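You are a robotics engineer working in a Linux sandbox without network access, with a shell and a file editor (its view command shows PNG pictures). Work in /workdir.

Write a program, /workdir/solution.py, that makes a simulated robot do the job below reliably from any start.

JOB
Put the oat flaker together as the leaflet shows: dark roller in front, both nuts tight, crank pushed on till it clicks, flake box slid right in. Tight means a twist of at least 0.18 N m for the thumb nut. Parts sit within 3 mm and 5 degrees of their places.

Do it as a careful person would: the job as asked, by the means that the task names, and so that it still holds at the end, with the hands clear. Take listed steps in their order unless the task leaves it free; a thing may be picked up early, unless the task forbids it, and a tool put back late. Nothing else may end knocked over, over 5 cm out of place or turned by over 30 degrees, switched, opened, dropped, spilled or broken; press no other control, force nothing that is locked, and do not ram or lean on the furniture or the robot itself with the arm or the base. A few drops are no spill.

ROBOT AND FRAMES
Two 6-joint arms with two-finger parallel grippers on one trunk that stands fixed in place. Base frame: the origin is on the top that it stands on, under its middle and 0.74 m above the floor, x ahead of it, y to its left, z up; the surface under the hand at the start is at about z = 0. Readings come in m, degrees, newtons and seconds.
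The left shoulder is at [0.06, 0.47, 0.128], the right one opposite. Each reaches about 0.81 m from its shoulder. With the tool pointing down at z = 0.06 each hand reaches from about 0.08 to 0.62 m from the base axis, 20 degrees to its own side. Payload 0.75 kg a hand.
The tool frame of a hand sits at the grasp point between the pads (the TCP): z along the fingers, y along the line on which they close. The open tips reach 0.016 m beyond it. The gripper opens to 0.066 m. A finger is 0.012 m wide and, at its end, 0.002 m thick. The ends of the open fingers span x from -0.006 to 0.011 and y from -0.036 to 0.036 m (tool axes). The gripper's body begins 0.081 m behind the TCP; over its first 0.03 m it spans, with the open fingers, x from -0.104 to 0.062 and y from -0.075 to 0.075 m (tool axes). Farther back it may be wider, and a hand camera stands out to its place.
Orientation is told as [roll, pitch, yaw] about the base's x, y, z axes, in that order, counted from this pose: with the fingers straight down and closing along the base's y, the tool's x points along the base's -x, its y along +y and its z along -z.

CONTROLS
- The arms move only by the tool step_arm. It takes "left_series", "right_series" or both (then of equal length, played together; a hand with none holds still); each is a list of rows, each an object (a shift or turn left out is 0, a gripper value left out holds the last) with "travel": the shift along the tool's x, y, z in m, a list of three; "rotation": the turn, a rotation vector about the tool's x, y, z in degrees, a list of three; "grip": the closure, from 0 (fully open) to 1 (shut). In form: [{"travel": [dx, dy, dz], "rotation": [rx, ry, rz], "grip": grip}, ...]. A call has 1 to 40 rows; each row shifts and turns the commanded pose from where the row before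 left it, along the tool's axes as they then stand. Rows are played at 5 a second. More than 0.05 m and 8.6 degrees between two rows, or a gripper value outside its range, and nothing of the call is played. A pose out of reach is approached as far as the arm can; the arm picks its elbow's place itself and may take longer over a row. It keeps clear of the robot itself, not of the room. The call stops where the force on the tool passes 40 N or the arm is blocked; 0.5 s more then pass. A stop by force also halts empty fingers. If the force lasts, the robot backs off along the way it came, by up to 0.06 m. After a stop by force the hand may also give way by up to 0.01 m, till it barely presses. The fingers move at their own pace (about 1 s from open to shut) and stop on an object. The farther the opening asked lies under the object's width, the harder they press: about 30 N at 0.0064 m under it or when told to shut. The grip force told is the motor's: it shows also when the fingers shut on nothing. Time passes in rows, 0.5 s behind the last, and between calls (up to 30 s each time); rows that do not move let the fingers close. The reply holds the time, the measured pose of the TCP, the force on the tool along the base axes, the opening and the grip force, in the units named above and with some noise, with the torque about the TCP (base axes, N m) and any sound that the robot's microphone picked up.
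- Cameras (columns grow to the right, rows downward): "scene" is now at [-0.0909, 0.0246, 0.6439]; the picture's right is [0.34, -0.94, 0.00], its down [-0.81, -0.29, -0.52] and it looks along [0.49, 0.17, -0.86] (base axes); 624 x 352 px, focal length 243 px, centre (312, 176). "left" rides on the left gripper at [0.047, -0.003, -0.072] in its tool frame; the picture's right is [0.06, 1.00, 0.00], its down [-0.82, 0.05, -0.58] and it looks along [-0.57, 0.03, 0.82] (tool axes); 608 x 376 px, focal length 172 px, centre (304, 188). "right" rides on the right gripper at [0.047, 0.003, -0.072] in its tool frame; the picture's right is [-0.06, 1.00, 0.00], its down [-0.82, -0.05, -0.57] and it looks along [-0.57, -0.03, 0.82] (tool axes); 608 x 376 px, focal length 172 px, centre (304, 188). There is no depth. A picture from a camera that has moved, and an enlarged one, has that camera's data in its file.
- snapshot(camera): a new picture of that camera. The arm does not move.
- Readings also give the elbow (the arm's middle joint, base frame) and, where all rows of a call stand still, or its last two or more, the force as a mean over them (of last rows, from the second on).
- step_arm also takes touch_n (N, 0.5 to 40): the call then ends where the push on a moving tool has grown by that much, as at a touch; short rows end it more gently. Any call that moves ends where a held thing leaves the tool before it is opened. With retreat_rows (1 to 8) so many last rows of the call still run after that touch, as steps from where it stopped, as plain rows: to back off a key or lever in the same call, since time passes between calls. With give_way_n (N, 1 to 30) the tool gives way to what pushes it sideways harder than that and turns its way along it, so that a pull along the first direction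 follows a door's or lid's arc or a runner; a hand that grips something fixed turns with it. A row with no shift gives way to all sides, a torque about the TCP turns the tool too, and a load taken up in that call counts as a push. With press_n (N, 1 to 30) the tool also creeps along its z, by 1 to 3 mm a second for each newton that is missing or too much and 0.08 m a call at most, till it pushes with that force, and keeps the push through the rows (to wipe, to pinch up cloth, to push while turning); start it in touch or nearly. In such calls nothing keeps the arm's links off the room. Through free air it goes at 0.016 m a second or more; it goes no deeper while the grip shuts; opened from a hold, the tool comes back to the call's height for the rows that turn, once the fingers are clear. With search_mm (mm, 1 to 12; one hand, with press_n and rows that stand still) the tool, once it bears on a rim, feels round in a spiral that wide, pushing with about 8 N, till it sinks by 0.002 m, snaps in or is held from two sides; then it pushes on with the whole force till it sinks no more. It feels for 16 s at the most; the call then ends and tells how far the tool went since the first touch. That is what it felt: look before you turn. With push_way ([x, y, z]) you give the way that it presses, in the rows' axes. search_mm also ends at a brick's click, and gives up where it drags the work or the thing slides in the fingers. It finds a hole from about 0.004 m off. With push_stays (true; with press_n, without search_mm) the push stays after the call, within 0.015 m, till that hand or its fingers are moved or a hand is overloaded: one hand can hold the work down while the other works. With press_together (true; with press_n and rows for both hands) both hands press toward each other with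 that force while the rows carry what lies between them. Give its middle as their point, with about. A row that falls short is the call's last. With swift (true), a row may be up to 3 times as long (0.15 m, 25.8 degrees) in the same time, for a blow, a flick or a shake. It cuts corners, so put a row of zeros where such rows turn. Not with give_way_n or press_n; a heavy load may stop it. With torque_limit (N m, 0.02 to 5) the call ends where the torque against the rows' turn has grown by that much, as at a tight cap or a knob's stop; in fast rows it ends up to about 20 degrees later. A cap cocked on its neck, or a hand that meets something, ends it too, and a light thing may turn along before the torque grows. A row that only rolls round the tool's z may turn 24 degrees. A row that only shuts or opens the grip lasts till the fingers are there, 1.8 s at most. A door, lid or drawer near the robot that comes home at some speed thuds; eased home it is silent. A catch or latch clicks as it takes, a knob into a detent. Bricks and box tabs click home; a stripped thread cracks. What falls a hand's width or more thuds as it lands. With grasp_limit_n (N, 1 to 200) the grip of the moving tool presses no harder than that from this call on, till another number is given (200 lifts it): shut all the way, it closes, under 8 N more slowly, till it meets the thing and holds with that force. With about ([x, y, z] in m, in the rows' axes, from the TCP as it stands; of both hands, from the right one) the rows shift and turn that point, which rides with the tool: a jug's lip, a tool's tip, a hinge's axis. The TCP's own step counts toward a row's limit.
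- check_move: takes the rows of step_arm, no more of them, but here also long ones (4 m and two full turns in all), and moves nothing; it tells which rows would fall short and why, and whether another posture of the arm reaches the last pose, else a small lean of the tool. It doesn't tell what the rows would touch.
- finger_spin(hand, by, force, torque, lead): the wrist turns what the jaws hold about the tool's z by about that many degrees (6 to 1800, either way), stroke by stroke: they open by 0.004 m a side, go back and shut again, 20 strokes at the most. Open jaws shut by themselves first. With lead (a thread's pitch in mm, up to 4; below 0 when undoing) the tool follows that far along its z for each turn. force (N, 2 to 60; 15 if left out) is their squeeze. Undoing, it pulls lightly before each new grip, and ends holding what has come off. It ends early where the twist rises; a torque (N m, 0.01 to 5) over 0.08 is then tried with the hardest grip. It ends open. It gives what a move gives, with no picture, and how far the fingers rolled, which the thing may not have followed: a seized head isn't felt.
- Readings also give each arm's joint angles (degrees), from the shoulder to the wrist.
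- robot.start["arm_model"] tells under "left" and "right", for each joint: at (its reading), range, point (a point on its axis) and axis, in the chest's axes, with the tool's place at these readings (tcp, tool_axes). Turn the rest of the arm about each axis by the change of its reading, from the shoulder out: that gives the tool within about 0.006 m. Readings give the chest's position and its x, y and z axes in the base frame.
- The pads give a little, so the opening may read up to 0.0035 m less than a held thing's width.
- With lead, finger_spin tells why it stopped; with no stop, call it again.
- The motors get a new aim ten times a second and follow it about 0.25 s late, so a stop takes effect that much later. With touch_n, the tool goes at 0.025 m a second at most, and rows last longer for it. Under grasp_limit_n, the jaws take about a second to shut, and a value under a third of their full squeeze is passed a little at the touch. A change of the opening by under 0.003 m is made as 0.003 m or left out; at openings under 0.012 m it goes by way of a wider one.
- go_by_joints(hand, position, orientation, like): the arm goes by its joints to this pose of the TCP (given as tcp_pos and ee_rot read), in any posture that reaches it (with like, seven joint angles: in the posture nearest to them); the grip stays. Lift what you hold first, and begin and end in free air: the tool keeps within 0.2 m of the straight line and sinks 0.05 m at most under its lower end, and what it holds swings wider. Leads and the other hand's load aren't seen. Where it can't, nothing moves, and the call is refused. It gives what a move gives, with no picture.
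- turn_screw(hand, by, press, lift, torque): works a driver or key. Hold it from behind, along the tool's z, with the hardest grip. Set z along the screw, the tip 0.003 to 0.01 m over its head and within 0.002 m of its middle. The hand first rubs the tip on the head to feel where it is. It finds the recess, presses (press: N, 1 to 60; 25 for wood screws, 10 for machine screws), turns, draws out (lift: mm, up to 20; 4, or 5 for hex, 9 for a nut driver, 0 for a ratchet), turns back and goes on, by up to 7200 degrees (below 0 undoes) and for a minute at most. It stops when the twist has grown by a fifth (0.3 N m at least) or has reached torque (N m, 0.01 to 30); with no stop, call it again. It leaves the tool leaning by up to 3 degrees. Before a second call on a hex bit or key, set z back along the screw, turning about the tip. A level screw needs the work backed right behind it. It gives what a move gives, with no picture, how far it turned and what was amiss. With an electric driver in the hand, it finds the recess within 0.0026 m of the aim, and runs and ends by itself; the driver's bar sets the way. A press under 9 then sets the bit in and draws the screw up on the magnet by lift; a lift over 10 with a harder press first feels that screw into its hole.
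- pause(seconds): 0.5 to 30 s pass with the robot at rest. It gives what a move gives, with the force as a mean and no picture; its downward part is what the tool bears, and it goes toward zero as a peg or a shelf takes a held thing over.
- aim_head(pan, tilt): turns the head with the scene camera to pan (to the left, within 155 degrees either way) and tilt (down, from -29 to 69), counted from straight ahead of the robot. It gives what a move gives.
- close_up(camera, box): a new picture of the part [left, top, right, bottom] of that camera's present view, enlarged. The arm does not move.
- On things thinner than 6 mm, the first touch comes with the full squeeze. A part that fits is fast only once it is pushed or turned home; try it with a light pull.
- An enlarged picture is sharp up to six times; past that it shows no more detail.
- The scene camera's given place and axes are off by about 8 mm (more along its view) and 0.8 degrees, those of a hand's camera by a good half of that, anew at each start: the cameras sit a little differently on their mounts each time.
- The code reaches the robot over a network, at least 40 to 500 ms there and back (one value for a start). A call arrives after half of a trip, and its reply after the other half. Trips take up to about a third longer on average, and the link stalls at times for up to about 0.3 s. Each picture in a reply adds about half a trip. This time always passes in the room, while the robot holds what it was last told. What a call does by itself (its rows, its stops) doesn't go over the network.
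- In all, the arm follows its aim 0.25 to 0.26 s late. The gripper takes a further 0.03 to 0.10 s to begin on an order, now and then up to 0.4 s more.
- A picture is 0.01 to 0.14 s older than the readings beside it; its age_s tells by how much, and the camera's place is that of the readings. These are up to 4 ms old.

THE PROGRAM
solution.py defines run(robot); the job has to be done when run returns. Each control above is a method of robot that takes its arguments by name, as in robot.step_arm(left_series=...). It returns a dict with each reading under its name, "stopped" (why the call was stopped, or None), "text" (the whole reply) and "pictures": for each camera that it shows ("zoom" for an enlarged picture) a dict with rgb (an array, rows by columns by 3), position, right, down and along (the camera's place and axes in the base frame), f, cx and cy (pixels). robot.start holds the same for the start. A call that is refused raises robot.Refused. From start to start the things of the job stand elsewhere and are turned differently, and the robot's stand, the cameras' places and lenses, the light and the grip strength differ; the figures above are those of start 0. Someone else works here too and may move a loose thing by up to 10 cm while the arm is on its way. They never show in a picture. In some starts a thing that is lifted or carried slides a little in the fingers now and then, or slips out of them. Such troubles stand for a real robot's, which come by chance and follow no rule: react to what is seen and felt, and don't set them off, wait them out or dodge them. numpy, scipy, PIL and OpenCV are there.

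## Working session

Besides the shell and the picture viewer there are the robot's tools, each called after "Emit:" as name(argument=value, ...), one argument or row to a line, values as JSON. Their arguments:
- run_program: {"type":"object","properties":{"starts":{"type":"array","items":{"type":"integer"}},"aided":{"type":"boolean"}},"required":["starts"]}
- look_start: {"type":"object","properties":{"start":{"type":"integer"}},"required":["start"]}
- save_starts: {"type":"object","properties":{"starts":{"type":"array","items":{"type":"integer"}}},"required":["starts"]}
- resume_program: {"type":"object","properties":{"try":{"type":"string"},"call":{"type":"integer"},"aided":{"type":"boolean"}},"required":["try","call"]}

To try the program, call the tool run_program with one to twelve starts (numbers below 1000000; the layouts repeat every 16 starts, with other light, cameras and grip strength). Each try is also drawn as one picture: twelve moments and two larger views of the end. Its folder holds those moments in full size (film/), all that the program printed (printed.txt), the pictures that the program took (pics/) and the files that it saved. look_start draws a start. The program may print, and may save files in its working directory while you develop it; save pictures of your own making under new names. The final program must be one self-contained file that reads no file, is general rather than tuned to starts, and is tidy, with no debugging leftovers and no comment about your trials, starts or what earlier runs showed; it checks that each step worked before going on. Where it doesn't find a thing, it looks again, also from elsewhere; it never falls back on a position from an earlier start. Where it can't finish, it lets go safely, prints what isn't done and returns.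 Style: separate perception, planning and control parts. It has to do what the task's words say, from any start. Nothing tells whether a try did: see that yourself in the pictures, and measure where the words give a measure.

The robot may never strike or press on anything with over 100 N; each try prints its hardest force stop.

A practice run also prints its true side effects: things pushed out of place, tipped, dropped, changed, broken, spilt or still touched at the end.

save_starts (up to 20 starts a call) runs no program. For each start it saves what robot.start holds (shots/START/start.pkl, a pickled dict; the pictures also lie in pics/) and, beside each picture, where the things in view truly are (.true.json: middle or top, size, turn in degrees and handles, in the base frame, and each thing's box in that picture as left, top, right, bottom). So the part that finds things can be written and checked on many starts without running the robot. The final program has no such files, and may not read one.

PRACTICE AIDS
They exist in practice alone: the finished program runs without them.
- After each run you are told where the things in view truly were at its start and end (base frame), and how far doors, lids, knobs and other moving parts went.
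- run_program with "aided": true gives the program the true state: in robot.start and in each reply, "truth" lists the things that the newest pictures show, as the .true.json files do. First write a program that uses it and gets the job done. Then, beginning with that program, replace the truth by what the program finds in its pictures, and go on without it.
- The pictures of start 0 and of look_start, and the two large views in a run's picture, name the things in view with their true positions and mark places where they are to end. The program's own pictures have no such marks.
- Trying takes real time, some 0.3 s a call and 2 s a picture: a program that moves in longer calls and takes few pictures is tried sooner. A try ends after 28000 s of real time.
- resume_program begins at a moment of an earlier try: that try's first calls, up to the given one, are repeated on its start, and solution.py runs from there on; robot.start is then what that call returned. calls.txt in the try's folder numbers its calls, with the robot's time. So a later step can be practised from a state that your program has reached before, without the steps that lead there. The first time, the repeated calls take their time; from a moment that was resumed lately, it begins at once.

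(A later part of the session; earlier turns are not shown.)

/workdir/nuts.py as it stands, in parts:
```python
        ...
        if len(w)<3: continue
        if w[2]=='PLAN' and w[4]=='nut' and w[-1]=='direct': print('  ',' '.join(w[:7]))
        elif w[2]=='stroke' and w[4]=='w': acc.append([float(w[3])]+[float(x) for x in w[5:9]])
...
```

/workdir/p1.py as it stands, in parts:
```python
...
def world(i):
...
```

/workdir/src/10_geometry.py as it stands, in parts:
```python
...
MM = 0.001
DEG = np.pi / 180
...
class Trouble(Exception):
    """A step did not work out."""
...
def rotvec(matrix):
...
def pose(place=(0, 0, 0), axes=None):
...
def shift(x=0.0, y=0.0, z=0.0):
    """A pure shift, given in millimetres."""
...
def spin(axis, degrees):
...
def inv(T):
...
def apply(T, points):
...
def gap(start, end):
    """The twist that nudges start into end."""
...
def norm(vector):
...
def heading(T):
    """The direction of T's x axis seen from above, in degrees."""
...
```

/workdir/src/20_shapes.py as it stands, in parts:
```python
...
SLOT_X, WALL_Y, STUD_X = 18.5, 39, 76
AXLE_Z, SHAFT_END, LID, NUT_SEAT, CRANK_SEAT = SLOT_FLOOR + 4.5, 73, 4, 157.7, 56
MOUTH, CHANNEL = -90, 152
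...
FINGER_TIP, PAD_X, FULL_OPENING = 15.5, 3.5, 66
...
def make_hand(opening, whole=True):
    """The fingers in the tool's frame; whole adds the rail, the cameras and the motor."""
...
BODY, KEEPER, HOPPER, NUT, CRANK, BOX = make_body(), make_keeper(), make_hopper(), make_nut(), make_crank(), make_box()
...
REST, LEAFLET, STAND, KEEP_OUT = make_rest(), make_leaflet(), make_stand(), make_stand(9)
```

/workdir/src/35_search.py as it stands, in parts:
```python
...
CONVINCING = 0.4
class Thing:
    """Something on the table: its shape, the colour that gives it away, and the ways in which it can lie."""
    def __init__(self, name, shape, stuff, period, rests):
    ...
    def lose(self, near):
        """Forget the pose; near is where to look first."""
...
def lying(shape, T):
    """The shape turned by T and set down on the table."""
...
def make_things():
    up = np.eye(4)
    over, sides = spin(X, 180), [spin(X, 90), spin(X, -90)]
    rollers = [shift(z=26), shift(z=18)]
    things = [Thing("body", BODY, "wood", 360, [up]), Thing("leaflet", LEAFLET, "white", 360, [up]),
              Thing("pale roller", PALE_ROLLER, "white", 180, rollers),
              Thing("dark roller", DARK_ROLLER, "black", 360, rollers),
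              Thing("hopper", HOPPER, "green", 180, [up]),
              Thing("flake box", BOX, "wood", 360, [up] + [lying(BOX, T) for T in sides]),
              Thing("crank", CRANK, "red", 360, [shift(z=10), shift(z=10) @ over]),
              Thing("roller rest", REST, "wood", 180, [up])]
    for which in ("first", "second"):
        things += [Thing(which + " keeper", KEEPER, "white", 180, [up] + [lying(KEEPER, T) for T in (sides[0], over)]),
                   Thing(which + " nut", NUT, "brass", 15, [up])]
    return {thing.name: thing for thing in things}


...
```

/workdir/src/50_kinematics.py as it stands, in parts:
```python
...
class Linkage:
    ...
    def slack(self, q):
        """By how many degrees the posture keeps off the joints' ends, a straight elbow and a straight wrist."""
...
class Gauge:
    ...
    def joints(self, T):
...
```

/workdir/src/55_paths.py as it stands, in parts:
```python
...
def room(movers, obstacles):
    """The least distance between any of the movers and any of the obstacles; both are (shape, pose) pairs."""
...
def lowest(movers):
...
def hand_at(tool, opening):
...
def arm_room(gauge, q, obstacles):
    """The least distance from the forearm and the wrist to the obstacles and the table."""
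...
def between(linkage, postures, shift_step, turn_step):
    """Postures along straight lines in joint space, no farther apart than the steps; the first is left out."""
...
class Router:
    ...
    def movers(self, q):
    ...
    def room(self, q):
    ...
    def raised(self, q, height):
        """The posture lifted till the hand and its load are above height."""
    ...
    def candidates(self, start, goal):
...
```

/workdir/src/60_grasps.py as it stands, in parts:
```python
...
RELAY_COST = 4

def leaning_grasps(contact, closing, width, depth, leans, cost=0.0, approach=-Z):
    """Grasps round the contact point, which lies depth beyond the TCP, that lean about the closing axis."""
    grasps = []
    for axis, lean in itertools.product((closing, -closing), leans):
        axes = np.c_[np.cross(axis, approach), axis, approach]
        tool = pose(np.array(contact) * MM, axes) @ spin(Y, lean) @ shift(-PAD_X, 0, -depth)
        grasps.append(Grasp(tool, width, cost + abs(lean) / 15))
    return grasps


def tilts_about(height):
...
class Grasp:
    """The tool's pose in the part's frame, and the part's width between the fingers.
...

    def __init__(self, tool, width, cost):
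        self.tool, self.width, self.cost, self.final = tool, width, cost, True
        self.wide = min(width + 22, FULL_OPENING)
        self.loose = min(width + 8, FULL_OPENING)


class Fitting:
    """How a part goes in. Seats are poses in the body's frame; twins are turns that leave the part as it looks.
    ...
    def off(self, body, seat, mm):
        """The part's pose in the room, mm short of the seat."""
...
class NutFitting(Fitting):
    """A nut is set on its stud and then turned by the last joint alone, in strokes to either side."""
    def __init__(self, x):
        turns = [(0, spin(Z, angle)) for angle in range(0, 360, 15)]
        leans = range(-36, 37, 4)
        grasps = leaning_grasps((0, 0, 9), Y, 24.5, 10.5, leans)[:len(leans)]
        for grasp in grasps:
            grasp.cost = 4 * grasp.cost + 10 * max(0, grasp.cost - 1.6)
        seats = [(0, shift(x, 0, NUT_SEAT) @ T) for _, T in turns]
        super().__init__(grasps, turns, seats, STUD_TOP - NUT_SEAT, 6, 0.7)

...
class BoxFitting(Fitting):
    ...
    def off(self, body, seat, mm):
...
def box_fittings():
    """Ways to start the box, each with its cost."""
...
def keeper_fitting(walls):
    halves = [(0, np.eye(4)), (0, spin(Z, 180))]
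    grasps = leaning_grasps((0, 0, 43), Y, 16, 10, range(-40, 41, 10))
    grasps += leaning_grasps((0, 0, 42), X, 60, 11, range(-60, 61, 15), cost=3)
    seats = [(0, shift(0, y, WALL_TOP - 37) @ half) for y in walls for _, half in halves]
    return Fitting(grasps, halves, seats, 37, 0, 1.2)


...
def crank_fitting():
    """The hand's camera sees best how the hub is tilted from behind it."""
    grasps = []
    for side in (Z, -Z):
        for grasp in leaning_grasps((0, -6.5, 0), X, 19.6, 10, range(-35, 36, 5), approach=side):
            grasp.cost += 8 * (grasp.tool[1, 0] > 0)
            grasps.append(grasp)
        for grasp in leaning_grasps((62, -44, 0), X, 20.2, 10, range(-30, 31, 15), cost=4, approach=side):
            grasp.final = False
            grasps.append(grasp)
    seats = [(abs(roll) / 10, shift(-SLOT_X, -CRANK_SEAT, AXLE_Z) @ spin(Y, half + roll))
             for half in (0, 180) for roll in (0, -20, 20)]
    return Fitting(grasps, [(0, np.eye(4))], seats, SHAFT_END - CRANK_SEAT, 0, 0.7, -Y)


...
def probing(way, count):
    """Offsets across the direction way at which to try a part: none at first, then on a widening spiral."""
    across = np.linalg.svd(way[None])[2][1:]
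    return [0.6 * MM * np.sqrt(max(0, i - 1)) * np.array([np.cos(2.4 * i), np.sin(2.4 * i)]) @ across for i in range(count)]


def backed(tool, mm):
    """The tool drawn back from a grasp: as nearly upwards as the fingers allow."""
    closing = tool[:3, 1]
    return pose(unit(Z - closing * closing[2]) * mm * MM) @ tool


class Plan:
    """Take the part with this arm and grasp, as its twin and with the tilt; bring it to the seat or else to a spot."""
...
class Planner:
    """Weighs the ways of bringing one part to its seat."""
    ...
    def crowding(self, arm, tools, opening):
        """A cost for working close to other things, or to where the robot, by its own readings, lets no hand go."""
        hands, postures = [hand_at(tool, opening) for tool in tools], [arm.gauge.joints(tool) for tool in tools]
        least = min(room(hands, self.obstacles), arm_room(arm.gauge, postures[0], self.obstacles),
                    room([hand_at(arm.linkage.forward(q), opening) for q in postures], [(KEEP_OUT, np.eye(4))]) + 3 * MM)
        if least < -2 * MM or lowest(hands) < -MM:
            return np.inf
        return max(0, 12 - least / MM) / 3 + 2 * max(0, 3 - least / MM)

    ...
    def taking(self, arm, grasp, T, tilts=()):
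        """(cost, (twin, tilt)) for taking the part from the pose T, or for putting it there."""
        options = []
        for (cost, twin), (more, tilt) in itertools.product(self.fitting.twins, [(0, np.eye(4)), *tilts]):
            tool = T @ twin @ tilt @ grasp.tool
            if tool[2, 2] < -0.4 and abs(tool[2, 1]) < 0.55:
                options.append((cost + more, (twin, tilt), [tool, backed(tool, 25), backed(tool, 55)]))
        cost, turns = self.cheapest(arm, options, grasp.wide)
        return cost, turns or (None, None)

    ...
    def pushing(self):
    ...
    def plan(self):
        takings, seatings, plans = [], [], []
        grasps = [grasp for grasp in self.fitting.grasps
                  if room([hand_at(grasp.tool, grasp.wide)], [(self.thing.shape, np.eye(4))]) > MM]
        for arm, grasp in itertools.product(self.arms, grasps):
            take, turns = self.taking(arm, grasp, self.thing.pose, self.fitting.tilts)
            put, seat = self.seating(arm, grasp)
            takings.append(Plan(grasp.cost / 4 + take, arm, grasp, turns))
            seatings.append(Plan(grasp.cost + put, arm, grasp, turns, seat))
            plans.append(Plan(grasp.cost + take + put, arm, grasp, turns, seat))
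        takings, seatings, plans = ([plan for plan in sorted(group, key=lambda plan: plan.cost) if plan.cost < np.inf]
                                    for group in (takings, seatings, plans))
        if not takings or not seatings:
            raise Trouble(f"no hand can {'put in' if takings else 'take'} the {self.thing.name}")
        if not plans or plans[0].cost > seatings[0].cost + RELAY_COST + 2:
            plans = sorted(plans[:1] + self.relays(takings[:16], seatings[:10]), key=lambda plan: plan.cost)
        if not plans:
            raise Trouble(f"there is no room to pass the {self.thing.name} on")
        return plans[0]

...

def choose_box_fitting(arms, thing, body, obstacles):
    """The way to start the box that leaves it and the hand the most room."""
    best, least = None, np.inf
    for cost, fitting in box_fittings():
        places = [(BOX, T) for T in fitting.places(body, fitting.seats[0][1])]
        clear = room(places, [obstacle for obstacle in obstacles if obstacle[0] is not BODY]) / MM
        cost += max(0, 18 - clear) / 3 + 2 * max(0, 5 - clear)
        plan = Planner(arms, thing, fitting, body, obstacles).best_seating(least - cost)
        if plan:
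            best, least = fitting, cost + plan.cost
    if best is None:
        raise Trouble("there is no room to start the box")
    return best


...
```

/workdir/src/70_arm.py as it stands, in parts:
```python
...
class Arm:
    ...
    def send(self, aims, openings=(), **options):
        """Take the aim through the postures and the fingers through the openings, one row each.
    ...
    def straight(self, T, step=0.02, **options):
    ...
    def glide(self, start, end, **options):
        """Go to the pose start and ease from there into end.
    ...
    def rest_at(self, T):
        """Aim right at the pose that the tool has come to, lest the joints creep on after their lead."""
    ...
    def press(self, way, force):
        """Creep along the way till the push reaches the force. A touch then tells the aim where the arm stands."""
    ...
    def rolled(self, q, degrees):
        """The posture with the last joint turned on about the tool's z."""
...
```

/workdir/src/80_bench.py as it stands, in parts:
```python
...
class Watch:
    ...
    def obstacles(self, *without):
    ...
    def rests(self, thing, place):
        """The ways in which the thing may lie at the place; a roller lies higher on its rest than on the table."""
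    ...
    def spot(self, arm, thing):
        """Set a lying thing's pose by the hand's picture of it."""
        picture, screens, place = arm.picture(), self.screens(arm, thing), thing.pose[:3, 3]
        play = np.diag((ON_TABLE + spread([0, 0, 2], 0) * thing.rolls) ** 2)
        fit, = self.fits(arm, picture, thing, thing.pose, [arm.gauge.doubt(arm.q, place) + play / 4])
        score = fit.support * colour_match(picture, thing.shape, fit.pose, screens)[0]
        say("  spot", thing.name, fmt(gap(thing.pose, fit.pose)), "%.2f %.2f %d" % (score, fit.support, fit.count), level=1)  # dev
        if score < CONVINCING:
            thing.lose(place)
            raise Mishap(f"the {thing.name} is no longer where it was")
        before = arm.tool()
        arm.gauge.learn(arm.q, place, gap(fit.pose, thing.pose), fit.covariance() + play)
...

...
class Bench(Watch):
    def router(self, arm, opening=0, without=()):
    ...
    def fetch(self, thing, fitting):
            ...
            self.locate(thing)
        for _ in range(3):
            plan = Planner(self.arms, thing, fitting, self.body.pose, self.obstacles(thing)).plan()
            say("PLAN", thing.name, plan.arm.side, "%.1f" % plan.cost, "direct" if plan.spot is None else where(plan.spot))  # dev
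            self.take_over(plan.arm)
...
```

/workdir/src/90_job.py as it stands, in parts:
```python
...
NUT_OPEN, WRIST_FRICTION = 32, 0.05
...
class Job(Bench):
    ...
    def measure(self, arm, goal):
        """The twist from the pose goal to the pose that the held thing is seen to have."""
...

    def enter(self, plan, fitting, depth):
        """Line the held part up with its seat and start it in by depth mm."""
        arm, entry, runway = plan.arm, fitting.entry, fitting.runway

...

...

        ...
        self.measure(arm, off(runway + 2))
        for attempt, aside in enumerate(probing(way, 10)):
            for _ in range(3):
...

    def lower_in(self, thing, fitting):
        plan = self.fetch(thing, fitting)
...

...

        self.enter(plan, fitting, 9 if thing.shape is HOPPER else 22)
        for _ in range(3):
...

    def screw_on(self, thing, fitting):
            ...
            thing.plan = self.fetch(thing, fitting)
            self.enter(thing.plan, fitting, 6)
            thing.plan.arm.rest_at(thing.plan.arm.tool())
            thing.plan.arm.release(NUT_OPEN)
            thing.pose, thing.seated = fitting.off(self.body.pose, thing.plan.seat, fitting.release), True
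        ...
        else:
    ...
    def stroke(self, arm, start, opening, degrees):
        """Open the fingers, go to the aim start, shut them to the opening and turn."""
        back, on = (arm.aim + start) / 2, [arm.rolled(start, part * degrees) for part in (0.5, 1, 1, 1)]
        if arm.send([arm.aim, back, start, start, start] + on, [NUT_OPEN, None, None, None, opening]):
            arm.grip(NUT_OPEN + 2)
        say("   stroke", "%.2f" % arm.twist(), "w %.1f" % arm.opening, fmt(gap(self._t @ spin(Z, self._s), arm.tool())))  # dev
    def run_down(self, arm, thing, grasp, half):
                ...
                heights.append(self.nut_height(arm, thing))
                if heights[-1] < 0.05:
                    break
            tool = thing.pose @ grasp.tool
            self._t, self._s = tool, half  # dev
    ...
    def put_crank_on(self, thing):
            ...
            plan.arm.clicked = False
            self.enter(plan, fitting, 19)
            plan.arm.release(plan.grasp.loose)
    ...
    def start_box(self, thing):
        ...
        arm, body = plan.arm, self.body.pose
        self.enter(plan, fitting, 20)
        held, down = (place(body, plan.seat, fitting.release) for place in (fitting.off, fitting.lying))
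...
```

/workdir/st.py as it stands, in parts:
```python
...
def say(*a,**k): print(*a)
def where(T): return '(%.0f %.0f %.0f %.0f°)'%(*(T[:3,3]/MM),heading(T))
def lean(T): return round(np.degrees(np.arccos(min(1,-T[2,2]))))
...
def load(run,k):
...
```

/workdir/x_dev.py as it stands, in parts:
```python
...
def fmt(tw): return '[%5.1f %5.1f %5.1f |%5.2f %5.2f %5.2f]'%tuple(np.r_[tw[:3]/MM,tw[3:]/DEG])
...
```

```bash
cd /workdir && rm -rf tmp/src_bak4 && cp -r src tmp/src_bak4 && python - <<'E'
import re
def sub(f,a,b,n=1):
    s=open(f).read(); assert s.count(a)>=1,(f,a); assert n!=1 or s.count(a)==1,(f,a,s.count(a)); open(f,'w').write(s.replace(a,b))
G='src/60_grasps.py'
sub(G,'''def leaning_grasps(contact, closing, width, depth, leans, cost=0.0, approach=-Z):''','''def leaning_grasps(contact, closing, width, depth, leans, cost=0.0, approach=-Z, final=True):''')
sub(G,'''grasps.append(Grasp(tool, width, cost + abs(lean) / 15))''','''grasps.append(Grasp(tool, width, cost + abs(lean) / 15, final))''')
sub(G,'''    def __init__(self, tool, width, cost):
        self.tool, self.width, self.cost, self.final = tool, width, cost, True''','''    def __init__(self, tool, width, cost, final=True):
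        self.tool, self.width, self.cost, self.final = tool, width, cost, final''')
sub(G,'''        seats = [(0, shift(x, 0, NUT_SEAT) @ T) for _, T in turns]
''','''        for height, depth, leans in ((9, 12, (-50, -44, 44, 50)), (7.8, 13, (-140, -134, 134, 140))):
            grasps += leaning_grasps((0, 0, height), Y, 24.5, depth, leans, cost=4, final=False)[:len(leans)]
        seats = [(0, shift(x, 0, NUT_SEAT) @ T) for _, T in turns]
''')
sub(G,'''    grasps += leaning_grasps((0, 0, 42), X, 60, 11, range(-60, 61, 15), cost=3)
''','''    grasps += leaning_grasps((0, 0, 42), X, 60, 11, (0, -10, 10, -20, 20, -30, 30, -45, 45, -60, 60), cost=3)
    for x in (-20, 20):
        grasps += leaning_grasps((x, 0, 44), Y, 16, 12, range(-60, 61, 15), cost=3, final=False)
    grasps += leaning_grasps((0, 0, 15), X, 47, 11, (-135, -120, 120, 135), final=False)
''')
sub(G,'''    return Fitting(grasps, halves, seats, 37, 0, 1.2)''','''    return Fitting(grasps, halves, seats, 37, 0, 1.2, tilts=tilts_about(43))''')
sub(G,'''        for grasp in leaning_grasps((62, -44, 0), X, 20.2, 10, range(-30, 31, 15), cost=4, approach=side):
            grasp.final = False
            grasps.append(grasp)
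''','''        grasps += leaning_grasps((62, -44, 0), X, 20.2, 10, range(-30, 31, 15), cost=4, approach=side, final=False)
''')
sub(G,'''def backed(tool, mm):''','''def from_above(tool):
    """Whether the tool's pose is one in which it can work on the table."""
    return tool[2, 2] < -0.4 and abs(tool[2, 1]) < 0.55


def backed(tool, mm):''')
sub(G,'''            if tool[2, 2] < -0.4 and abs(tool[2, 1]) < 0.55:
''','''            if from_above(tool):
''')
s=open(G).read()
a=s.index("        if not plans or plans[0].cost > seatings[0].cost"); b=s.index("def choose_box_fitting")
s=s[:a]+'''        upright, *others = self.thing.rests
        if not plans or plans[0].cost > seatings[0].cost + RELAY_COST + 2:
            plans = sorted(plans[:1] + self.relays(takings, seatings, upright), key=lambda plan: plan.cost)
        righting = [Plan(grasp.cost, arm, grasp) for grasp in sorted(grasps, key=lambda grasp: grasp.cost)
                    for arm in self.arms if self.suits(grasp, upright)]
        for rest in others:
            plans = plans or self.relays(takings, righting, rest)
        if not plans:
            raise Trouble(f"there is no room to pass the {self.thing.name} on")
        return plans[0]

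    def suits(self, grasp, rest):
        return any(from_above(rest @ twin @ grasp.tool) for _, twin in self.fitting.twins)

    def spots(self, arms, rest):
        """Poses for the part on free parts of the table, those first that the arms reach best."""
        places = np.array([(x, y, 0) for x in np.arange(0.08, 0.55, 0.025) for y in np.arange(-0.4, 0.41, 0.025)])
        far = np.max([np.abs(np.linalg.norm(places - arm.linkage.shoulder, axis=1) - 0.38) for arm in arms], axis=0)
        centred = lying(self.thing.shape, rest @ pose(-self.thing.shape.middle))
        for place in places[np.argsort(far)]:
            for yaw in np.arange(0, self.thing.period if rest is self.thing.rests[0] else 360, 30):
                T = pose(place) @ spin(Z, yaw) @ centred
                if room([(self.thing.shape, T)], self.obstacles) > 0.02:
                    yield T

    def relays(self, takings, onwards, rest):
        """Plans that set the part down in the way rest, where one of the plans onwards can take it well."""
        takings, onwards = ([plan for plan in plans if self.suits(plan.grasp, rest)][:16] for plans in (takings, onwards))
        found, best = [], np.inf
        for tried, T in enumerate(self.spots([takings[0].arm, onwards[0].arm], rest) if takings and onwards else ()):
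            onward = np.inf
            for plan in onwards:
                if plan.cost < min(onward, best - takings[0].cost - RELAY_COST):
                    onward = min(onward, plan.cost + self.taking(plan.arm, plan.grasp, T)[0])
            for plan in takings:
                if onward + plan.cost + RELAY_COST < best:
                    cost, (twin, _) = self.taking(plan.arm, plan.grasp, T)
                    cost += onward + plan.cost + RELAY_COST
                    if cost < best:
                        best, found = cost, [Plan(cost, plan.arm, plan.grasp, (plan.twin, plan.tilt), spot=T @ twin)]
            if best < onwards[0].cost + takings[0].cost + RELAY_COST + 0.5 + tried / 15 or tried > 400:
                break
        return found


'''+s[b:]
open(G,'w').write(s)

S='src/35_search.py'
sub(S,'''    over, sides = spin(X, 180), [spin(X, 90), spin(X, -90)]
''','''    over = spin(X, 180)
''')
sub(S,'''"wood", 360, [up] + [lying(BOX, T) for T in sides]),''','''"wood", 360, [up]),''')
sub(S,'''        things += [Thing(which + " keeper", KEEPER, "white", 180, [up] + [lying(KEEPER, T) for T in (sides[0], over)]),
                   Thing(which + " nut", NUT, "brass", 15, [up])]''','''        things += [Thing(which + " keeper", KEEPER, "white", 180, [lying(KEEPER, spin(X, a)) for a in (0, 90, 180)]),
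                   Thing(which + " nut", NUT, "brass", 15, [lying(NUT, spin(Y, a)) for a in (0, 90, 180, 38)])]''')

J='src/90_job.py'
sub(J,'''        back, on = (arm.aim + start) / 2, [arm.rolled(start, part * degrees) for part in (0.5, 1, 1, 1)]
        if arm.send([arm.aim, back, start, start, start] + on, [NUT_OPEN, None, None, None, opening]):
''','''        rolls = np.linspace(arm.aim[5], start[5], 2 + int(abs(arm.aim[5] - start[5]) / (23.5 * DEG)))
        back = [arm.aim] + [np.r_[start[:5], roll] for roll in rolls] + [start]
        on = [arm.rolled(start, part * degrees) for part in (0, 0.5, 1, 1, 1)]
        if arm.send(back + on, [NUT_OPEN] + [None] * (len(back) - 1) + [opening]):
''')
sub(J,'''                if heights[-1] < 0.05:
                    break
''','''                if heights[-1] < 0.5 or 1.5 > heights[-1] > min(heights[:-1], default=np.inf) - 0.1:
                    break
''')
s=open(J).read()
a=s.index("        for attempt, aside in enumerate(probing(way, 10)):"); b=s.index("    def lower_in")
s=s[:a]+'''        probes, lead = probing(way, 12), 0 * Z
        for attempt in range(12):
            aside = probes[0] + lead
            for _ in range(3):
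                arm.glide(tool(runway, aside), tool(5, aside))
                error = self.measure(arm, pose(aside) @ off(5))
                say("  hover", fmt(error))  # dev
                if norm(np.cross(error[:3], way)) < fitting.play * MM and norm(error[3:]) < 1.5 * DEG:
                    break
            arm.way_out = way
            if arm.held.shape is CRANK:
                arm.press(-way, 6)
            elif arm.held.shape is BOX:
                arm.straight(tool(-depth, aside), 0.008, free=False, touch_n=15)
            else:
                arm.glide(tool(14, aside), tool(-depth, aside), free=False)
            error = self.measure(arm, off(0))[:3]
            say("  peck", attempt, np.round(error / MM, 1), "aside", np.round(aside / MM, 1), arm.wrench)  # dev
            if error @ way < -enough * MM:
                return
            miss = error - way * (error @ way) - probes[0]
            lead = np.clip(lead - 0.6 * miss, -3 * MM, 3 * MM)
            if norm(miss) < 1.3 * fitting.play * MM:
                probes.pop(0)
        raise Trouble(f"the {arm.held.name} does not go in")

'''+s[b:]
open(J,'w').write(s)
sub(J,'''    def enter(self, plan, fitting, depth):
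        """Line the held part up with its seat and start it in by depth mm."""''','''    def enter(self, plan, fitting, depth, enough):
        """Line the held part up with its seat and start it in by depth mm, or at least by enough.

        The aim leads by what earlier attempts have missed by; where one was on the mark, the next probes beside it."""''')
sub(J,'''self.enter(plan, fitting, 9 if thing.shape is HOPPER else 22)''','''self.enter(plan, fitting, *((9, 3.6) if thing.shape is HOPPER else (22, 9)))''')
sub(J,'''            self.enter(thing.plan, fitting, 6)
            thing.plan.arm.rest_at(thing.plan.arm.tool())
''','''            self.enter(thing.plan, fitting, 6, 0.7)
            arm = thing.plan.arm
            arm.send([arm.pushing(arm.aim, arm.tool()[:3, 3], -1.5 * Z)] * 3)
            say("  pressed on", fmt(gap(fitting.off(self.body.pose, thing.plan.seat, 6), arm.tool() @ arm.hold)), arm.wrench)  # dev
            thing.plan.arm.rest_at(thing.plan.arm.tool())
''')
sub(J,"self.enter(plan, fitting, 19)","self.enter(plan, fitting, 19, 15)")
sub(J,"self.enter(plan, fitting, 20)","self.enter(plan, fitting, 20, 8)")
sub(G,"np.sqrt(max(0, i - 1))","np.sqrt(i)")
B='src/80_bench.py'
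sub(B,'''        if score < CONVINCING:
            thing.lose(place)''','''        if score < (0.1 if fit.support > 0.85 else CONVINCING):
            thing.lose(place)''')
sub(B,'''"direct" if plan.spot is None else where(plan.spot))  # dev''','''"direct" if plan.spot is None else where(plan.spot), "lean %.0f tilt %.0f" % (np.arccos(-plan.grasp.tool[2, 2]) / DEG, norm(rotvec(plan.tilt)) / DEG))  # dev''')
sub(B,"        for _ in range(3):\n            plan = Planner(","        for _ in range(4):\n            plan = Planner(")
E
sed -i "s/w\[-1\]=='direct'/'direct' in w/" nuts.py
cat > q5.py <<'E'
from st import *
import time
def show(job,th,fit):
  for k in range(4):
    t0=time.time()
    try: p=Planner(job.arms,th,fit,job.body.pose,job.obstacles(th)).plan()
    except Trouble as e: print(e); return
    tool=th.pose@p.twin@p.tilt@p.grasp.tool
    print(' ',p.arm.side,'%.1f'%p.cost,'w',p.grasp.width,'lean',lean(tool),'tilt %.0f'%(norm(rotvec(p.tilt))/DEG),'direct' if p.spot is None else (where(p.spot),'up %.2f'%p.spot[2,2],lean(p.spot@p.grasp.tool)),'room %.0f'%(room([hand_at(tool,p.grasp.wide)],job.obstacles(th))/MM),'low %.1f'%(lowest([hand_at(tool,p.grasp.wide)])/MM),'%.0fs'%(time.time()-t0))
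    if p.spot is None: return
    th.pose=p.spot
if __name__=='__main__':
  job=load('044_start34',3); th=job.things['second keeper']; show(job,th,keeper_fitting([-WALL_Y]))
  for r in th.rests[1:]:
    for yaw in (0,70):
      th.pose=shift(250,250)@spin(Z,yaw)@r; print('keeper fallen'); show(job,th,keeper_fitting([-WALL_Y]))
  job=load('044_start41',6); th=job.things['second nut']
  for r in th.rests[1:]:
    th.pose=shift(212,-299)@r; print('nut fallen'); show(job,th,NutFitting(STUD_X))
E
python q5.py
```

```text
  left 12.1 w 60 lean 10 tilt 0 ('(405 375 0 0°)', 'up 1.00', 10) room 5 low 36.5 3s
  left 2.6 w 16 lean 0 tilt 0 direct room 26 low 37.5 1s
keeper fallen
  left 39.2 w 47 lean 12 tilt 18 ('(117 104 8 30°)', 'up 0.00', 30) room -1 low 11.1 3s
  left 8.1 w 60 lean 45 tilt 0 ('(405 375 0 0°)', 'up 1.00', 45) room 39 low -0.1 1s
  left 2.6 w 16 lean 0 tilt 0 direct room 26 low 37.5 1s
keeper fallen
  left 39.2 w 47 lean 12 tilt 18 ('(117 104 8 30°)', 'up 0.00', 30) room -1 low 11.1 3s
  left 8.1 w 60 lean 45 tilt 0 ('(405 375 0 0°)', 'up 1.00', 45) room 39 low -0.1 1s
  left 2.6 w 16 lean 0 tilt 0 direct room 26 low 37.5 1s
keeper fallen
  left 12.9 w 47 lean 45 tilt 0 ('(68 146 8 30°)', 'up 0.00', 45) room 13 low 24.9 3s
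  right 8.8 w 60 lean 45 tilt 0 ('(105 0 0 -120°)', 'up 1.00', 45) room 16 low 0.9 1s
  left 2.6 w 16 lean 0 tilt 0 direct room 15 low 37.5 3s
keeper fallen
  left 12.9 w 47 lean 45 tilt 0 ('(68 146 8 30°)', 'up 0.00', 45) room 13 low 24.9 3s
  right 8.8 w 60 lean 45 tilt 0 ('(105 0 0 -120°)', 'up 1.00', 45) room 16 low 0.9 1s
  left 2.6 w 16 lean 0 tilt 0 direct room 15 low 37.5 3s
nut fallen
  right 9.2 w 24.5 lean 46 tilt 0 ('(405 -375 0 45°)', 'up 1.00', 44) room 50 low 2.8 3s
  right 3.5 w 24.5 lean 0 tilt 0 direct room 50 low 4.0 3s
nut fallen
  right 19.8 w 24.5 lean 40 tilt 0 ('(126 94 13 60°)', 'up 0.00', 50) room 50 low 1.5 56s
  left 9.2 w 24.5 lean 48 tilt 0 ('(80 75 0 60°)', 'up 1.00', 44) room 13 low 0.4 4s
  right 3.5 w 24.5 lean 0 tilt 0 direct room 20 low 4.0 5s
nut fallen
  right 3.5 w 24.5 lean 38 tilt 0 direct room 50 low 4.7 3s
```

```bash
cd /workdir && cat > ed.py <<'E'
def sub(f,a,b,n=1):
    s=open(f).read(); assert s.count(a)>=1,(f,a); assert n!=1 or s.count(a)==1,(f,a,s.count(a)); open(f,'w').write(s.replace(a,b))
def span(f,a,b,new):
    s=open(f).read(); i=s.index(a); j=s.index(b,i) if b else len(s); open(f,'w').write(s[:i]+new+s[j:])
G='src/60_grasps.py'; J='src/90_job.py'; B='src/80_bench.py'; S='src/35_search.py'; A='src/70_arm.py'; P='src/55_paths.py'; V='src/30_vision.py'; H='src/20_shapes.py'; K='src/50_kinematics.py'
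E
python - <<'E'
from ed import *
sub(G,'''(-135, -120, 120, 135), final=False)''','''(-135, -120, -105, -90, 90, 105, 120, 135), final=False)''')
sub(G,'''            take, turns = self.taking(arm, grasp, self.thing.pose, self.fitting.tilts)
''','''            take, turns = self.taking(arm, grasp, self.thing.pose, self.fitting.tilts if grasp.tool[1, 1] ** 2 > 0.9 else ())
''')
sub(G,'''        righting = [Plan(grasp.cost, arm, grasp) for grasp in sorted(grasps, key=lambda grasp: grasp.cost)
                    for arm in self.arms if self.suits(grasp, upright)]
''','''        righting = [Plan(grasp.cost, takings[0].arm, grasp) for grasp in sorted(grasps, key=lambda grasp: grasp.cost)
                    if self.suits(grasp, upright)]
''')
sub(G,'''        least = min(room(hands, self.obstacles), arm_room(arm.gauge, postures[0], self.obstacles),
''','''        least = min(room(hands, self.obstacles), arm_room(arm.gauge, postures[0], self.obstacles),
                    min(apply(tool, HOUSING)[:, 2].min() for tool in tools),
''')
s=open(H).read()
s+='HOUSING = np.array([corner for corner in make_hand(FULL_OPENING).corners if corner[2] < -0.05])\n'
open(H,'w').write(s)
E
tail -5 src/20_shapes.py; python q5.py; python - <<'E'
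import pickle,numpy as np
import sys; sys.argv=['x']
exec(open('p1.py').read().split("if __name__")[0])
rows={}
for i in range(16):
    th=world(i); B=th['body'].pose
    for n,t in th.items():
        if t.pose is not None and n!='body':
            d=room([(t.shape,t.pose)],[(BODY,B)])
            o=room([(t.shape,t.pose)],[(u.shape,u.pose) for m,u in th.items() if u.pose is not None and u is not t and m!='body' and not({n,m}<={'roller rest','dark roller','pale roller'})])
            rows.setdefault(n.split()[-1],[]).append((*apply(t.pose,t.shape.middle)[:2]/MM,d/MM,o/MM))
for n,r in rows.items(): r=np.array(r); print(n,len(r),'x',r[:,0].min().round(),r[:,0].max().round(),'y',r[:,1].min().round(),r[:,1].max().round(),'to body',np.sort(r[:,2])[:4].round(),'others',np.sort(r[:,3])[:4].round())
E
```

```text
BODY, KEEPER, HOPPER, NUT, CRANK, BOX = make_body(), make_keeper(), make_hopper(), make_nut(), make_crank(), make_box()
DARK_ROLLER, PALE_ROLLER = make_roller("black", True), make_roller("white", False)
REST, LEAFLET, STAND, KEEP_OUT = make_rest(), make_leaflet(), make_stand(), make_stand(9)
HOUSING = np.array([corner for corner in make_hand(FULL_OPENING).corners if corner[2] < -0.05])
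  left 12.1 w 60 lean 10 tilt 0 ('(405 375 0 0°)', 'up 1.00', 10) room 5 low 36.5 3s
  left 2.6 w 16 lean 0 tilt 0 direct room 26 low 37.5 1s
keeper fallen
no hand can take the second keeper
keeper fallen
no hand can take the second keeper
keeper fallen
  left 13.9 w 47 lean 60 tilt 0 ('(117 104 8 30°)', 'up 0.00', 30) room 13 low 19.8 3s
  left 8.2 w 60 lean 45 tilt 0 ('(405 375 0 180°)', 'up 1.00', 45) room 50 low 0.9 1s
  left 2.6 w 16 lean 0 tilt 0 direct room 27 low 37.5 1s
keeper fallen
  left 13.9 w 47 lean 60 tilt 0 ('(117 104 8 30°)', 'up 0.00', 30) room 12 low 19.8 3s
  left 8.2 w 60 lean 45 tilt 0 ('(405 375 0 180°)', 'up 1.00', 45) room 50 low 0.9 1s
  left 2.6 w 16 lean 0 tilt 0 direct room 27 low 37.5 1s
nut fallen
  right 9.3 w 24.5 lean 40 tilt 0 ('(405 -375 0 45°)', 'up 1.00', 50) room 50 low 7.6 3s
  right 3.5 w 24.5 lean 0 tilt 0 direct room 50 low 4.0 3s
nut fallen
  right 14.3 w 24.5 lean 40 tilt 0 ('(399 -378 13 120°)', 'up 0.00', 52) room 50 low 1.5 3s
  right 9.3 w 24.5 lean 42 tilt 0 ('(405 -375 0 45°)', 'up 1.00', 50) room 50 low 1.3 3s
  right 3.5 w 24.5 lean 0 tilt 0 direct room 50 low 4.0 3s
nut fallen
  right 3.5 w 24.5 lean 38 tilt 0 direct room 50 low 4.7 3s
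leaflet 16 x 526.0 702.0 y 91.0 430.0 to body [20. 50. 50. 50.] others [25. 25. 26. 29.]
roller 32 x 121.0 444.0 y 107.0 282.0 to body [14. 15. 20. 21.] others [24. 26. 32. 37.]
hopper 16 x 214.0 553.0 y -387.0 2.0 to body [20. 24. 28. 29.] others [16. 22. 22. 37.]
box 16 x 138.0 422.0 y 289.0 496.0 to body [50. 50. 50. 50.] others [27. 31. 32. 37.]
crank 16 x 95.0 349.0 y -227.0 37.0 to body [23. 24. 26. 28.] others [17. 26. 43. 50.]
rest 16 x 155.0 405.0 y 112.0 284.0 to body [20. 21. 26. 33.] others [14. 26. 28. 36.]
keeper 32 x 51.0 561.0 y -143.0 414.0 to body [ 2.  5.  8. 20.] others [-0. -0.  0.  0.]
nut 32 x 142.0 423.0 y -388.0 -80.0 to body [50. 50. 50. 50.] others [ 9.  9. 10. 10.]
```

```bash
cd /workdir && cat > q6.py <<'E'
from st import *
job=load('044_start34',3); th=job.things['second keeper']; fit=keeper_fitting([-WALL_Y])
th.pose=shift(250,250)@th.rests[1]
P=Planner(job.arms,th,fit,job.body.pose,job.obstacles(th)); arm=job.arms[0]
for g in fit.grasps:
    tool=th.pose@g.tool
    if from_above(tool):
        q=arm.gauge.joints(tool)
        print(g.width,'lean',lean(tool),'self %.0f'%(room([hand_at(g.tool,g.wide)],[(KEEPER,np.eye(4))])/MM),'slack',None if q is None else [round(arm.linkage.slack(arm.gauge.joints(t)),1) for t in (tool,backed(tool,55))],'low %.1f'%(lowest([hand_at(tool,g.wide)])/MM),{n:round(room([hand_at(tool,g.wide)],[(t_.shape,t_.pose)])/MM) for n,t_ in job.things.items() if t_.pose is not None and t_ is not th and room([hand_at(tool,g.wide)],[(t_.shape,t_.pose)])<0.03}, np.round(q/DEG))
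print(np.round(arm.linkage.limits/DEG).T)
E
python q6.py
```

```text
60 lean 60 self 3 slack [np.float64(17.4), np.float64(13.0)] low -40.4 {'body': -22, 'pale roller': -4, 'dark roller': -7, 'roller rest': -4, 'first keeper': 17} [ 68.  46.  83. -23. 107. -20.]
60 lean 45 self 3 slack [np.float64(20.4), np.float64(19.8)] low -0.1 {'body': -31, 'pale roller': -9, 'dark roller': -15, 'roller rest': -5, 'first keeper': -3} [ 66.  36.  92. -20.  93. -20.]
60 lean 30 self 3 slack [np.float64(23.6), np.float64(22.6)] low 2.0 {'body': -26, 'pale roller': -9, 'dark roller': -15, 'roller rest': -6, 'first keeper': -11} [ 64.  26. 102. -16.  78. -22.]
60 lean 60 self 3 slack [np.float64(14.7), np.float64(13.1)] low -5.2 {'body': -31, 'pale roller': -8, 'dark roller': -13, 'roller rest': -3, 'first keeper': 7} [ 68.  44.  85. -23. 107. 160.]
60 lean 45 self 3 slack [np.float64(15.3), np.float64(17.6)] low 0.9 {'body': -25, 'pale roller': -8, 'dark roller': -15, 'roller rest': -4, 'first keeper': -7} [ 66.  34.  94. -19.  93. 160.]
60 lean 30 self 3 slack [np.float64(17.6), np.float64(19.6)] low 1.4 {'body': -32, 'pale roller': -4, 'dark roller': -15, 'roller rest': -6, 'first keeper': -11} [ 63.  25. 104. -16.  78. 157.]
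47 lean 45 self 9 slack [np.float64(17.9), np.float64(21.6)] low 0.9 {'roller rest': -5} [  27.    3.  150.   83.   38. -140.]
47 lean 30 self 9 slack [np.float64(8.6), np.float64(18.3)] low 1.4 {'roller rest': -6, 'first keeper': 27} [  37.   -1.  144.   51.   29. -100.]
47 lean 15 self 9 slack [np.float64(13.4), np.float64(25.3)] low 2.2 {'body': -1, 'dark roller': 27, 'roller rest': -5, 'first keeper': 11} [ 46.   0. 136.  16.  33. -60.]
47 lean 0 self 9 slack [np.float64(26.2), np.float64(30.4)] low 3.5 {'body': -19, 'dark roller': 7, 'roller rest': -4, 'first keeper': 11} [ 53.   6. 127.  -3.  46. -39.]
47 lean 0 self 9 slack [np.float64(25.7), np.float64(30.8)] low 3.5 {'body': 26, 'dark roller': 29, 'roller rest': -4, 'first keeper': 26} [ 52.   5. 128.  -2.  46. 140.]
47 lean 15 self 9 slack [np.float64(13.0), np.float64(25.0)] low 2.5 {'roller rest': -5} [ 44.  -0. 137.  18.  33. 117.]
47 lean 30 self 9 slack [np.float64(9.0), np.float64(18.6)] low 2.0 {'roller rest': -6} [ 35.  -1. 145.  53.  29.  76.]
47 lean 45 self 9 slack [np.float64(19.0), np.float64(22.4)] low -0.1 {'roller rest': -5} [ 25.   4. 150.  84.  39.  37.]
[[-175. -104.    2. -175. -105. -175.]
 [ 175.   70.  178.  175.  126.  175.]]
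```

```bash
cd /workdir && cat > mc.py <<'E'
import sys; argv=sys.argv[1:]; sys.argv=['x']
exec(open('p1.py').read().split("if __name__")[0])
name,N=argv[0],int(argv[1]); rest=int(argv[2]) if len(argv)>2 else 0
R={'second keeper':((60,560),(-140,415)),'hopper':((214,555),(-390,0)),'crank':((95,350),(-230,40)),'first nut':((140,425),(-390,-80)),'flake box':((138,422),(289,496))}[name]
rng=np.random.default_rng(1); res=[]
for k in range(N):
    i=k%16; th=world(i); B=th['body'].pose; t=th[name]
    done={'second keeper':['dark roller','pale roller','first keeper']}.get(name,['dark roller','pale roller','first keeper','second keeper'])
    obs=[(STAND,np.eye(4))]+[(o.shape,o.pose) for n,o in th.items() if o is not t and o.pose is not None and n not in done]
    for _ in range(200):
        T=shift(rng.uniform(*R[0]),rng.uniform(*R[1]))@spin(Z,rng.uniform(0,360))@lying(t.shape,t.rests[rest]@pose(-t.shape.middle))
        if room([(t.shape,T)],obs)>0.022: break
    t.pose=T
    f={'second keeper':lambda:keeper_fitting([WALL_Y,-WALL_Y]),'hopper':hopper_fitting,'crank':crank_fitting,'first nut':lambda:NutFitting(-STUD_X),'flake box':lambda:box_fittings()[6][1]}[name]()
    P=Planner(arms,t,f,B,obs); best=(np.inf,None,None,None)
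    for a in arms:
      for g in sorted(f.grasps,key=lambda g:g.cost):
        if g.cost/4<best[0]:
            c,tt=P.taking(a,g,T,f.tilts if g.tool[1,1]**2>.9 else ())
            if c+g.cost/4<best[0]: best=(c+g.cost/4,a,g,tt)
    c,a,g,tt=best; res.append(c)
    if c>7: print(i,'body (%.0f %.0f)'%tuple(B[:2,3]/MM),'at (%.0f %.0f %.0f°)'%(*(apply(T,t.shape.middle)[:2]/MM),heading(T)),'d %.0f'%(room([(t.shape,T)],[(BODY,B)])/MM),'cost %.1f'%c,*([] if a is None else [a.side,g.width,'tilt %.0f'%(norm(rotvec(tt[1]))/DEG),'room %.0f'%(room([hand_at(T@tt[0]@tt[1]@g.tool,g.wide)],obs)/MM)]),flush=True)
res=np.array(res); print(name,'inf',np.isinf(res).mean(),'>10',(res>10).mean(),'>5',(res>5).mean())
E
(time python mc.py "second keeper" 160 > tmp/mc1.txt 2>&1) 2>&1 | grep real & (python mc.py hopper 96 > tmp/mc2.txt 2>&1; python mc.py crank 96 > tmp/mc3.txt 2>&1; python mc.py "flake box" 96 > tmp/mc4.txt 2>&1); wait; cat tmp/mc[1234].txt
```

```text
real	0m22.332s
14 body (371 50) at (538 -32 114°) d 44 cost 11.9 right 16 tilt 10 room 17
15 body (272 99) at (552 149 -28°) d 50 cost 14.5 left 16 tilt 10 room 2
second keeper inf 0.0 >10 0.0125 >5 0.0125
hopper inf 0.0 >10 0.0 >5 0.0
crank inf 0.0 >10 0.0 >5 0.0
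flake box inf 0.0 >10 0.0 >5 0.0
```

```bash
cd /workdir && cat > q6.py <<'E'
from st import *
job=load('044_start35',8); th=job.things['flake box']; body=job.body.pose
t0=time.time(); fit=choose_box_fitting(job.arms,th,body,job.obstacles(th)); print(time.time()-t0, CHANNEL-fit.release,fit.side)
p=Planner(job.arms,th,fit,body,job.obstacles(th)).plan(); arm=p.arm; print(time.time()-t0)
tool=th.pose@p.twin@p.tilt@p.grasp.tool
arm.held=th; arm.hold=inv(p.grasp.tool); arm.opening=57; arm.q=arm.gauge.joints(pose(.045*Z)@tool)
goal=arm.gauge.joints(fit.off(body,p.seat,fit.entry+fit.runway+2)@p.grasp.tool)
r=job.router(arm); print(np.round(arm.q/DEG),np.round(goal/DEG),r.room(arm.q),r.room(goal))
print(where(th.pose),where(fit.off(body,p.seat,fit.entry+fit.runway+2)),where(body))
ends = [(r.gauge.tool(q)[:3, 3], r.room(q) - 3 * MM) for q in (arm.q, goal)]
for k,ps in enumerate(r.candidates(arm.q,goal)):
    L=[(min([r.MARGIN] + [had + 0.08 * norm(r.gauge.tool(q)[:3,3] - end) for end, had in ends])-r.room(q),i,q) for i,q in enumerate(between(arm.linkage,ps,.016,8*DEG))]
    w=max(L,key=lambda l:l[0]); m=r.movers(w[2])
    print(k,len(ps),'lack %.0f at %d/%d'%(w[0]/MM,w[1],len(L)),where(m[1][1]),[ [round(room([a],[o])/MM) for o in r.obstacles if room([a],[o])<.02] for a in m],'slack %.0f'%min(arm.linkage.slack(q) for q in ps))
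    if k>9: break
E
python q6.py
```

```text
31.10004472732544 22 1
35.73660373687744
[ 66. -24. 142.  -0.  61. -79.] [ 89.  43.  54.  -1.  82. -73.] 0.04424430698381335 0.011093798687245388
(227 338 -1 34°) (170 -53 30 16°) (281 -54 0 -0°)
0 2 lack 33 at 21/28 (209 11 62 20°) [[15, 14, 10, 11], [9, -19]] slack 8
1 4 lack 36 at 24/35 (209 11 113 20°) [[18], [-19, -4, 15]] slack 5
2 4 lack 23 at 31/42 (190 -26 151 18°) [[], [-1, -5, -5]] slack 0
3 4 lack 10 at 33/47 (186 -31 204 17°) [[8], []] slack 8
4 4 lack 18 at 36/51 (170 -53 233 15°) [[0], []] slack 8
5 4 lack 21 at 39/57 (169 -41 280 15°) [[-3], []] slack 8
6 6 lack 18 at 50/65 (170 -53 233 15°) [[0], []] slack 6
7 6 lack 18 at 43/58 (170 -53 233 15°) [[0], []] slack 8
8 5 lack 18 at 31/46 (170 -53 233 15°) [[0], []] slack 8
9 5 lack 12 at 40/55 (186 -18 221 18°) [[6], []] slack 8
10 5 lack 21 at 58/76 (169 -41 280 15°) [[-3], []] slack 8
```

```bash
cd /workdir && sed -i 's/^r=job.router(arm);/job.arms[1].q=job.arms[1].parking; r=job.router(arm);/; s/^t0=time.time(); fit=choose_box_fitting(job.arms,th,body,job.obstacles(th));/t0=time.time(); fit=box_fittings()[10][1];/' q6.py && python q6.py; grep -E "^(50[2-9]|51[0-6]) " runs/044_start35/log.txt | grep move | cut -c1-170
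```

```text
0.003692626953125 22 1
4.683548927307129
[ 66. -24. 142.  -0.  61. -79.] [ 89.  43.  54.  -1.  82. -73.] 0.04424430698381335 0.011093798687245388
(227 338 -1 34°) (170 -53 30 16°) (281 -54 0 -0°)
0 2 lack 33 at 21/28 (209 11 62 20°) [[15, 14, 10, 11], [9, -19]] slack 8
1 4 lack 36 at 24/35 (209 11 113 20°) [[18], [-19, -4, 15]] slack 5
2 4 lack 23 at 31/42 (190 -26 151 18°) [[], [-1, -5, -5]] slack 0
3 4 lack 10 at 33/47 (186 -31 204 17°) [[8], []] slack 8
4 4 lack 18 at 36/51 (170 -53 233 15°) [[0], []] slack 8
5 4 lack 21 at 39/57 (169 -41 280 15°) [[-3], []] slack 8
6 6 lack 18 at 50/65 (170 -53 233 15°) [[0], []] slack 6
7 6 lack 18 at 43/58 (170 -53 233 15°) [[0], []] slack 8
8 5 lack 18 at 31/46 (170 -53 233 15°) [[0], []] slack 8
9 5 lack 12 at 40/55 (186 -18 221 18°) [[6], []] slack 8
10 5 lack 21 at 58/76 (169 -41 280 15°) [[-3], []] slack 8
503 972    move right dq [ -15.02  -20.68  -41.98  -92.11   52.13 -101.5 ] err [-0.25 -0.37  0.02  0.17  0.24  0.19] F [ 0.9  0.5 -2.8]
504 975    move left dq [ 55.5    1.54  36.78  -2.51 -38.79 -19.87] err [-0.16  0.92 -0.03 -0.48  0.25 -0.05] F [ 0.  -1.3  2.7]
506 977    move left dq [ 0.32  2.16  3.03  0.55 -6.15 -0.02] err [ 0.13  0.07  0.    0.26 -0.14  0.21] F [0.4 0.3 2.1]
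508 980    move left dq [ 0.2   4.95  3.07 -0.47 -7.79  0.15] err [-0.06 -0.13 -0.1   0.12  0.36 -0.02] F [-0.8 -0.4  2.9]
510 982    move left dq [ 0.69  0.68 -0.29 -0.26 -0.13  0.78] err [ 0.1  -0.14  0.21 -0.13 -0.22  0.27] F [-0.4 -0.3  2.9]
512 986    move left dq [ 0.37  0.58 -0.53 -0.29  0.29  0.72] err [-0.16  0.12 -0.04  0.12 -0.16 -0.39] F [-0.6 -0.2  2.1]
515 989    move left dq [-0.   -6.73 -5.1  -0.04 11.84  0.08] err [-0.1  -0.91  0.41 -0.14 -0.06  0.  ] F [ 1.1  0.5 -3.7]
```

```bash
cd /workdir && cat >> q6.py <<'E'
for h in (0,.08,.13,.2,.24,.29):
    q=r.raised(goal,h); m=r.movers(q); T=m[0][1]
    print(h,np.round(T[:3,3]/MM),np.round(T[:3,0],2),[(i,round(room([m[0]],[o])/MM)) for i,o in enumerate(r.obstacles) if room([m[0]],[o])<.03])
print([(i,where(o[1])) for i,o in enumerate(r.obstacles)])
E
python q6.py | tail -7; grep -n "def prism" -A14 src/20_shapes.py
```

```text
0 [ 86. -78.  70.] [0.96 0.28 0.  ] [(0, 15), (9, 19)]
0.08 [ 86. -78. 120.] [0.96 0.28 0.  ] [(0, 23)]
0.13 [ 86. -78. 170.] [0.96 0.28 0.  ] [(0, 27)]
0.2 [ 86. -70. 240.] [ 0.96  0.27 -0.08] [(0, 12)]
0.24 [ 85. -61. 279.] [ 0.96  0.26 -0.1 ] [(0, 0)]
0.29 [ 85. -45. 326.] [ 0.96  0.25 -0.12] [(0, -3)]
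[(0, '(10 -0 1 0°)'), (1, '(281 -54 0 -0°)'), (2, '(444 95 0 -4°)'), (3, '(299 -54 98 -0°)'), (4, '(262 -54 98 -0°)'), (5, '(281 -54 152 -0°)'), (6, '(262 -110 98 -7°)'), (7, '(232 110 0 175°)'), (8, '(281 -15 103 180°)'), (9, '(205 -53 158 180°)'), (10, '(280 -93 103 -0°)'), (11, '(357 -54 158 180°)'), (12, '(278 -425 290 -112°)')]
45:def prism(outline, axis, span, stuff, far_outline=None):
46-    far = outline if far_outline is None else far_outline
47-    return Piece(at_level(outline, axis, span[0]), at_level(far, axis, span[1]), stuff)
48-
49-
50-def oblong(a, b):
51-    return [(a[0], b[0]), (a[1], b[0]), (a[1], b[1]), (a[0], b[1])]
52-
53-
54-def block(x, y, z, stuff):
55-    return prism(oblong(x, y), 2, z, stuff)
56-
57-
58-def circle(centre, radius, count=32):
59-    angles = np.arange(count) * 2 * np.pi / count
```

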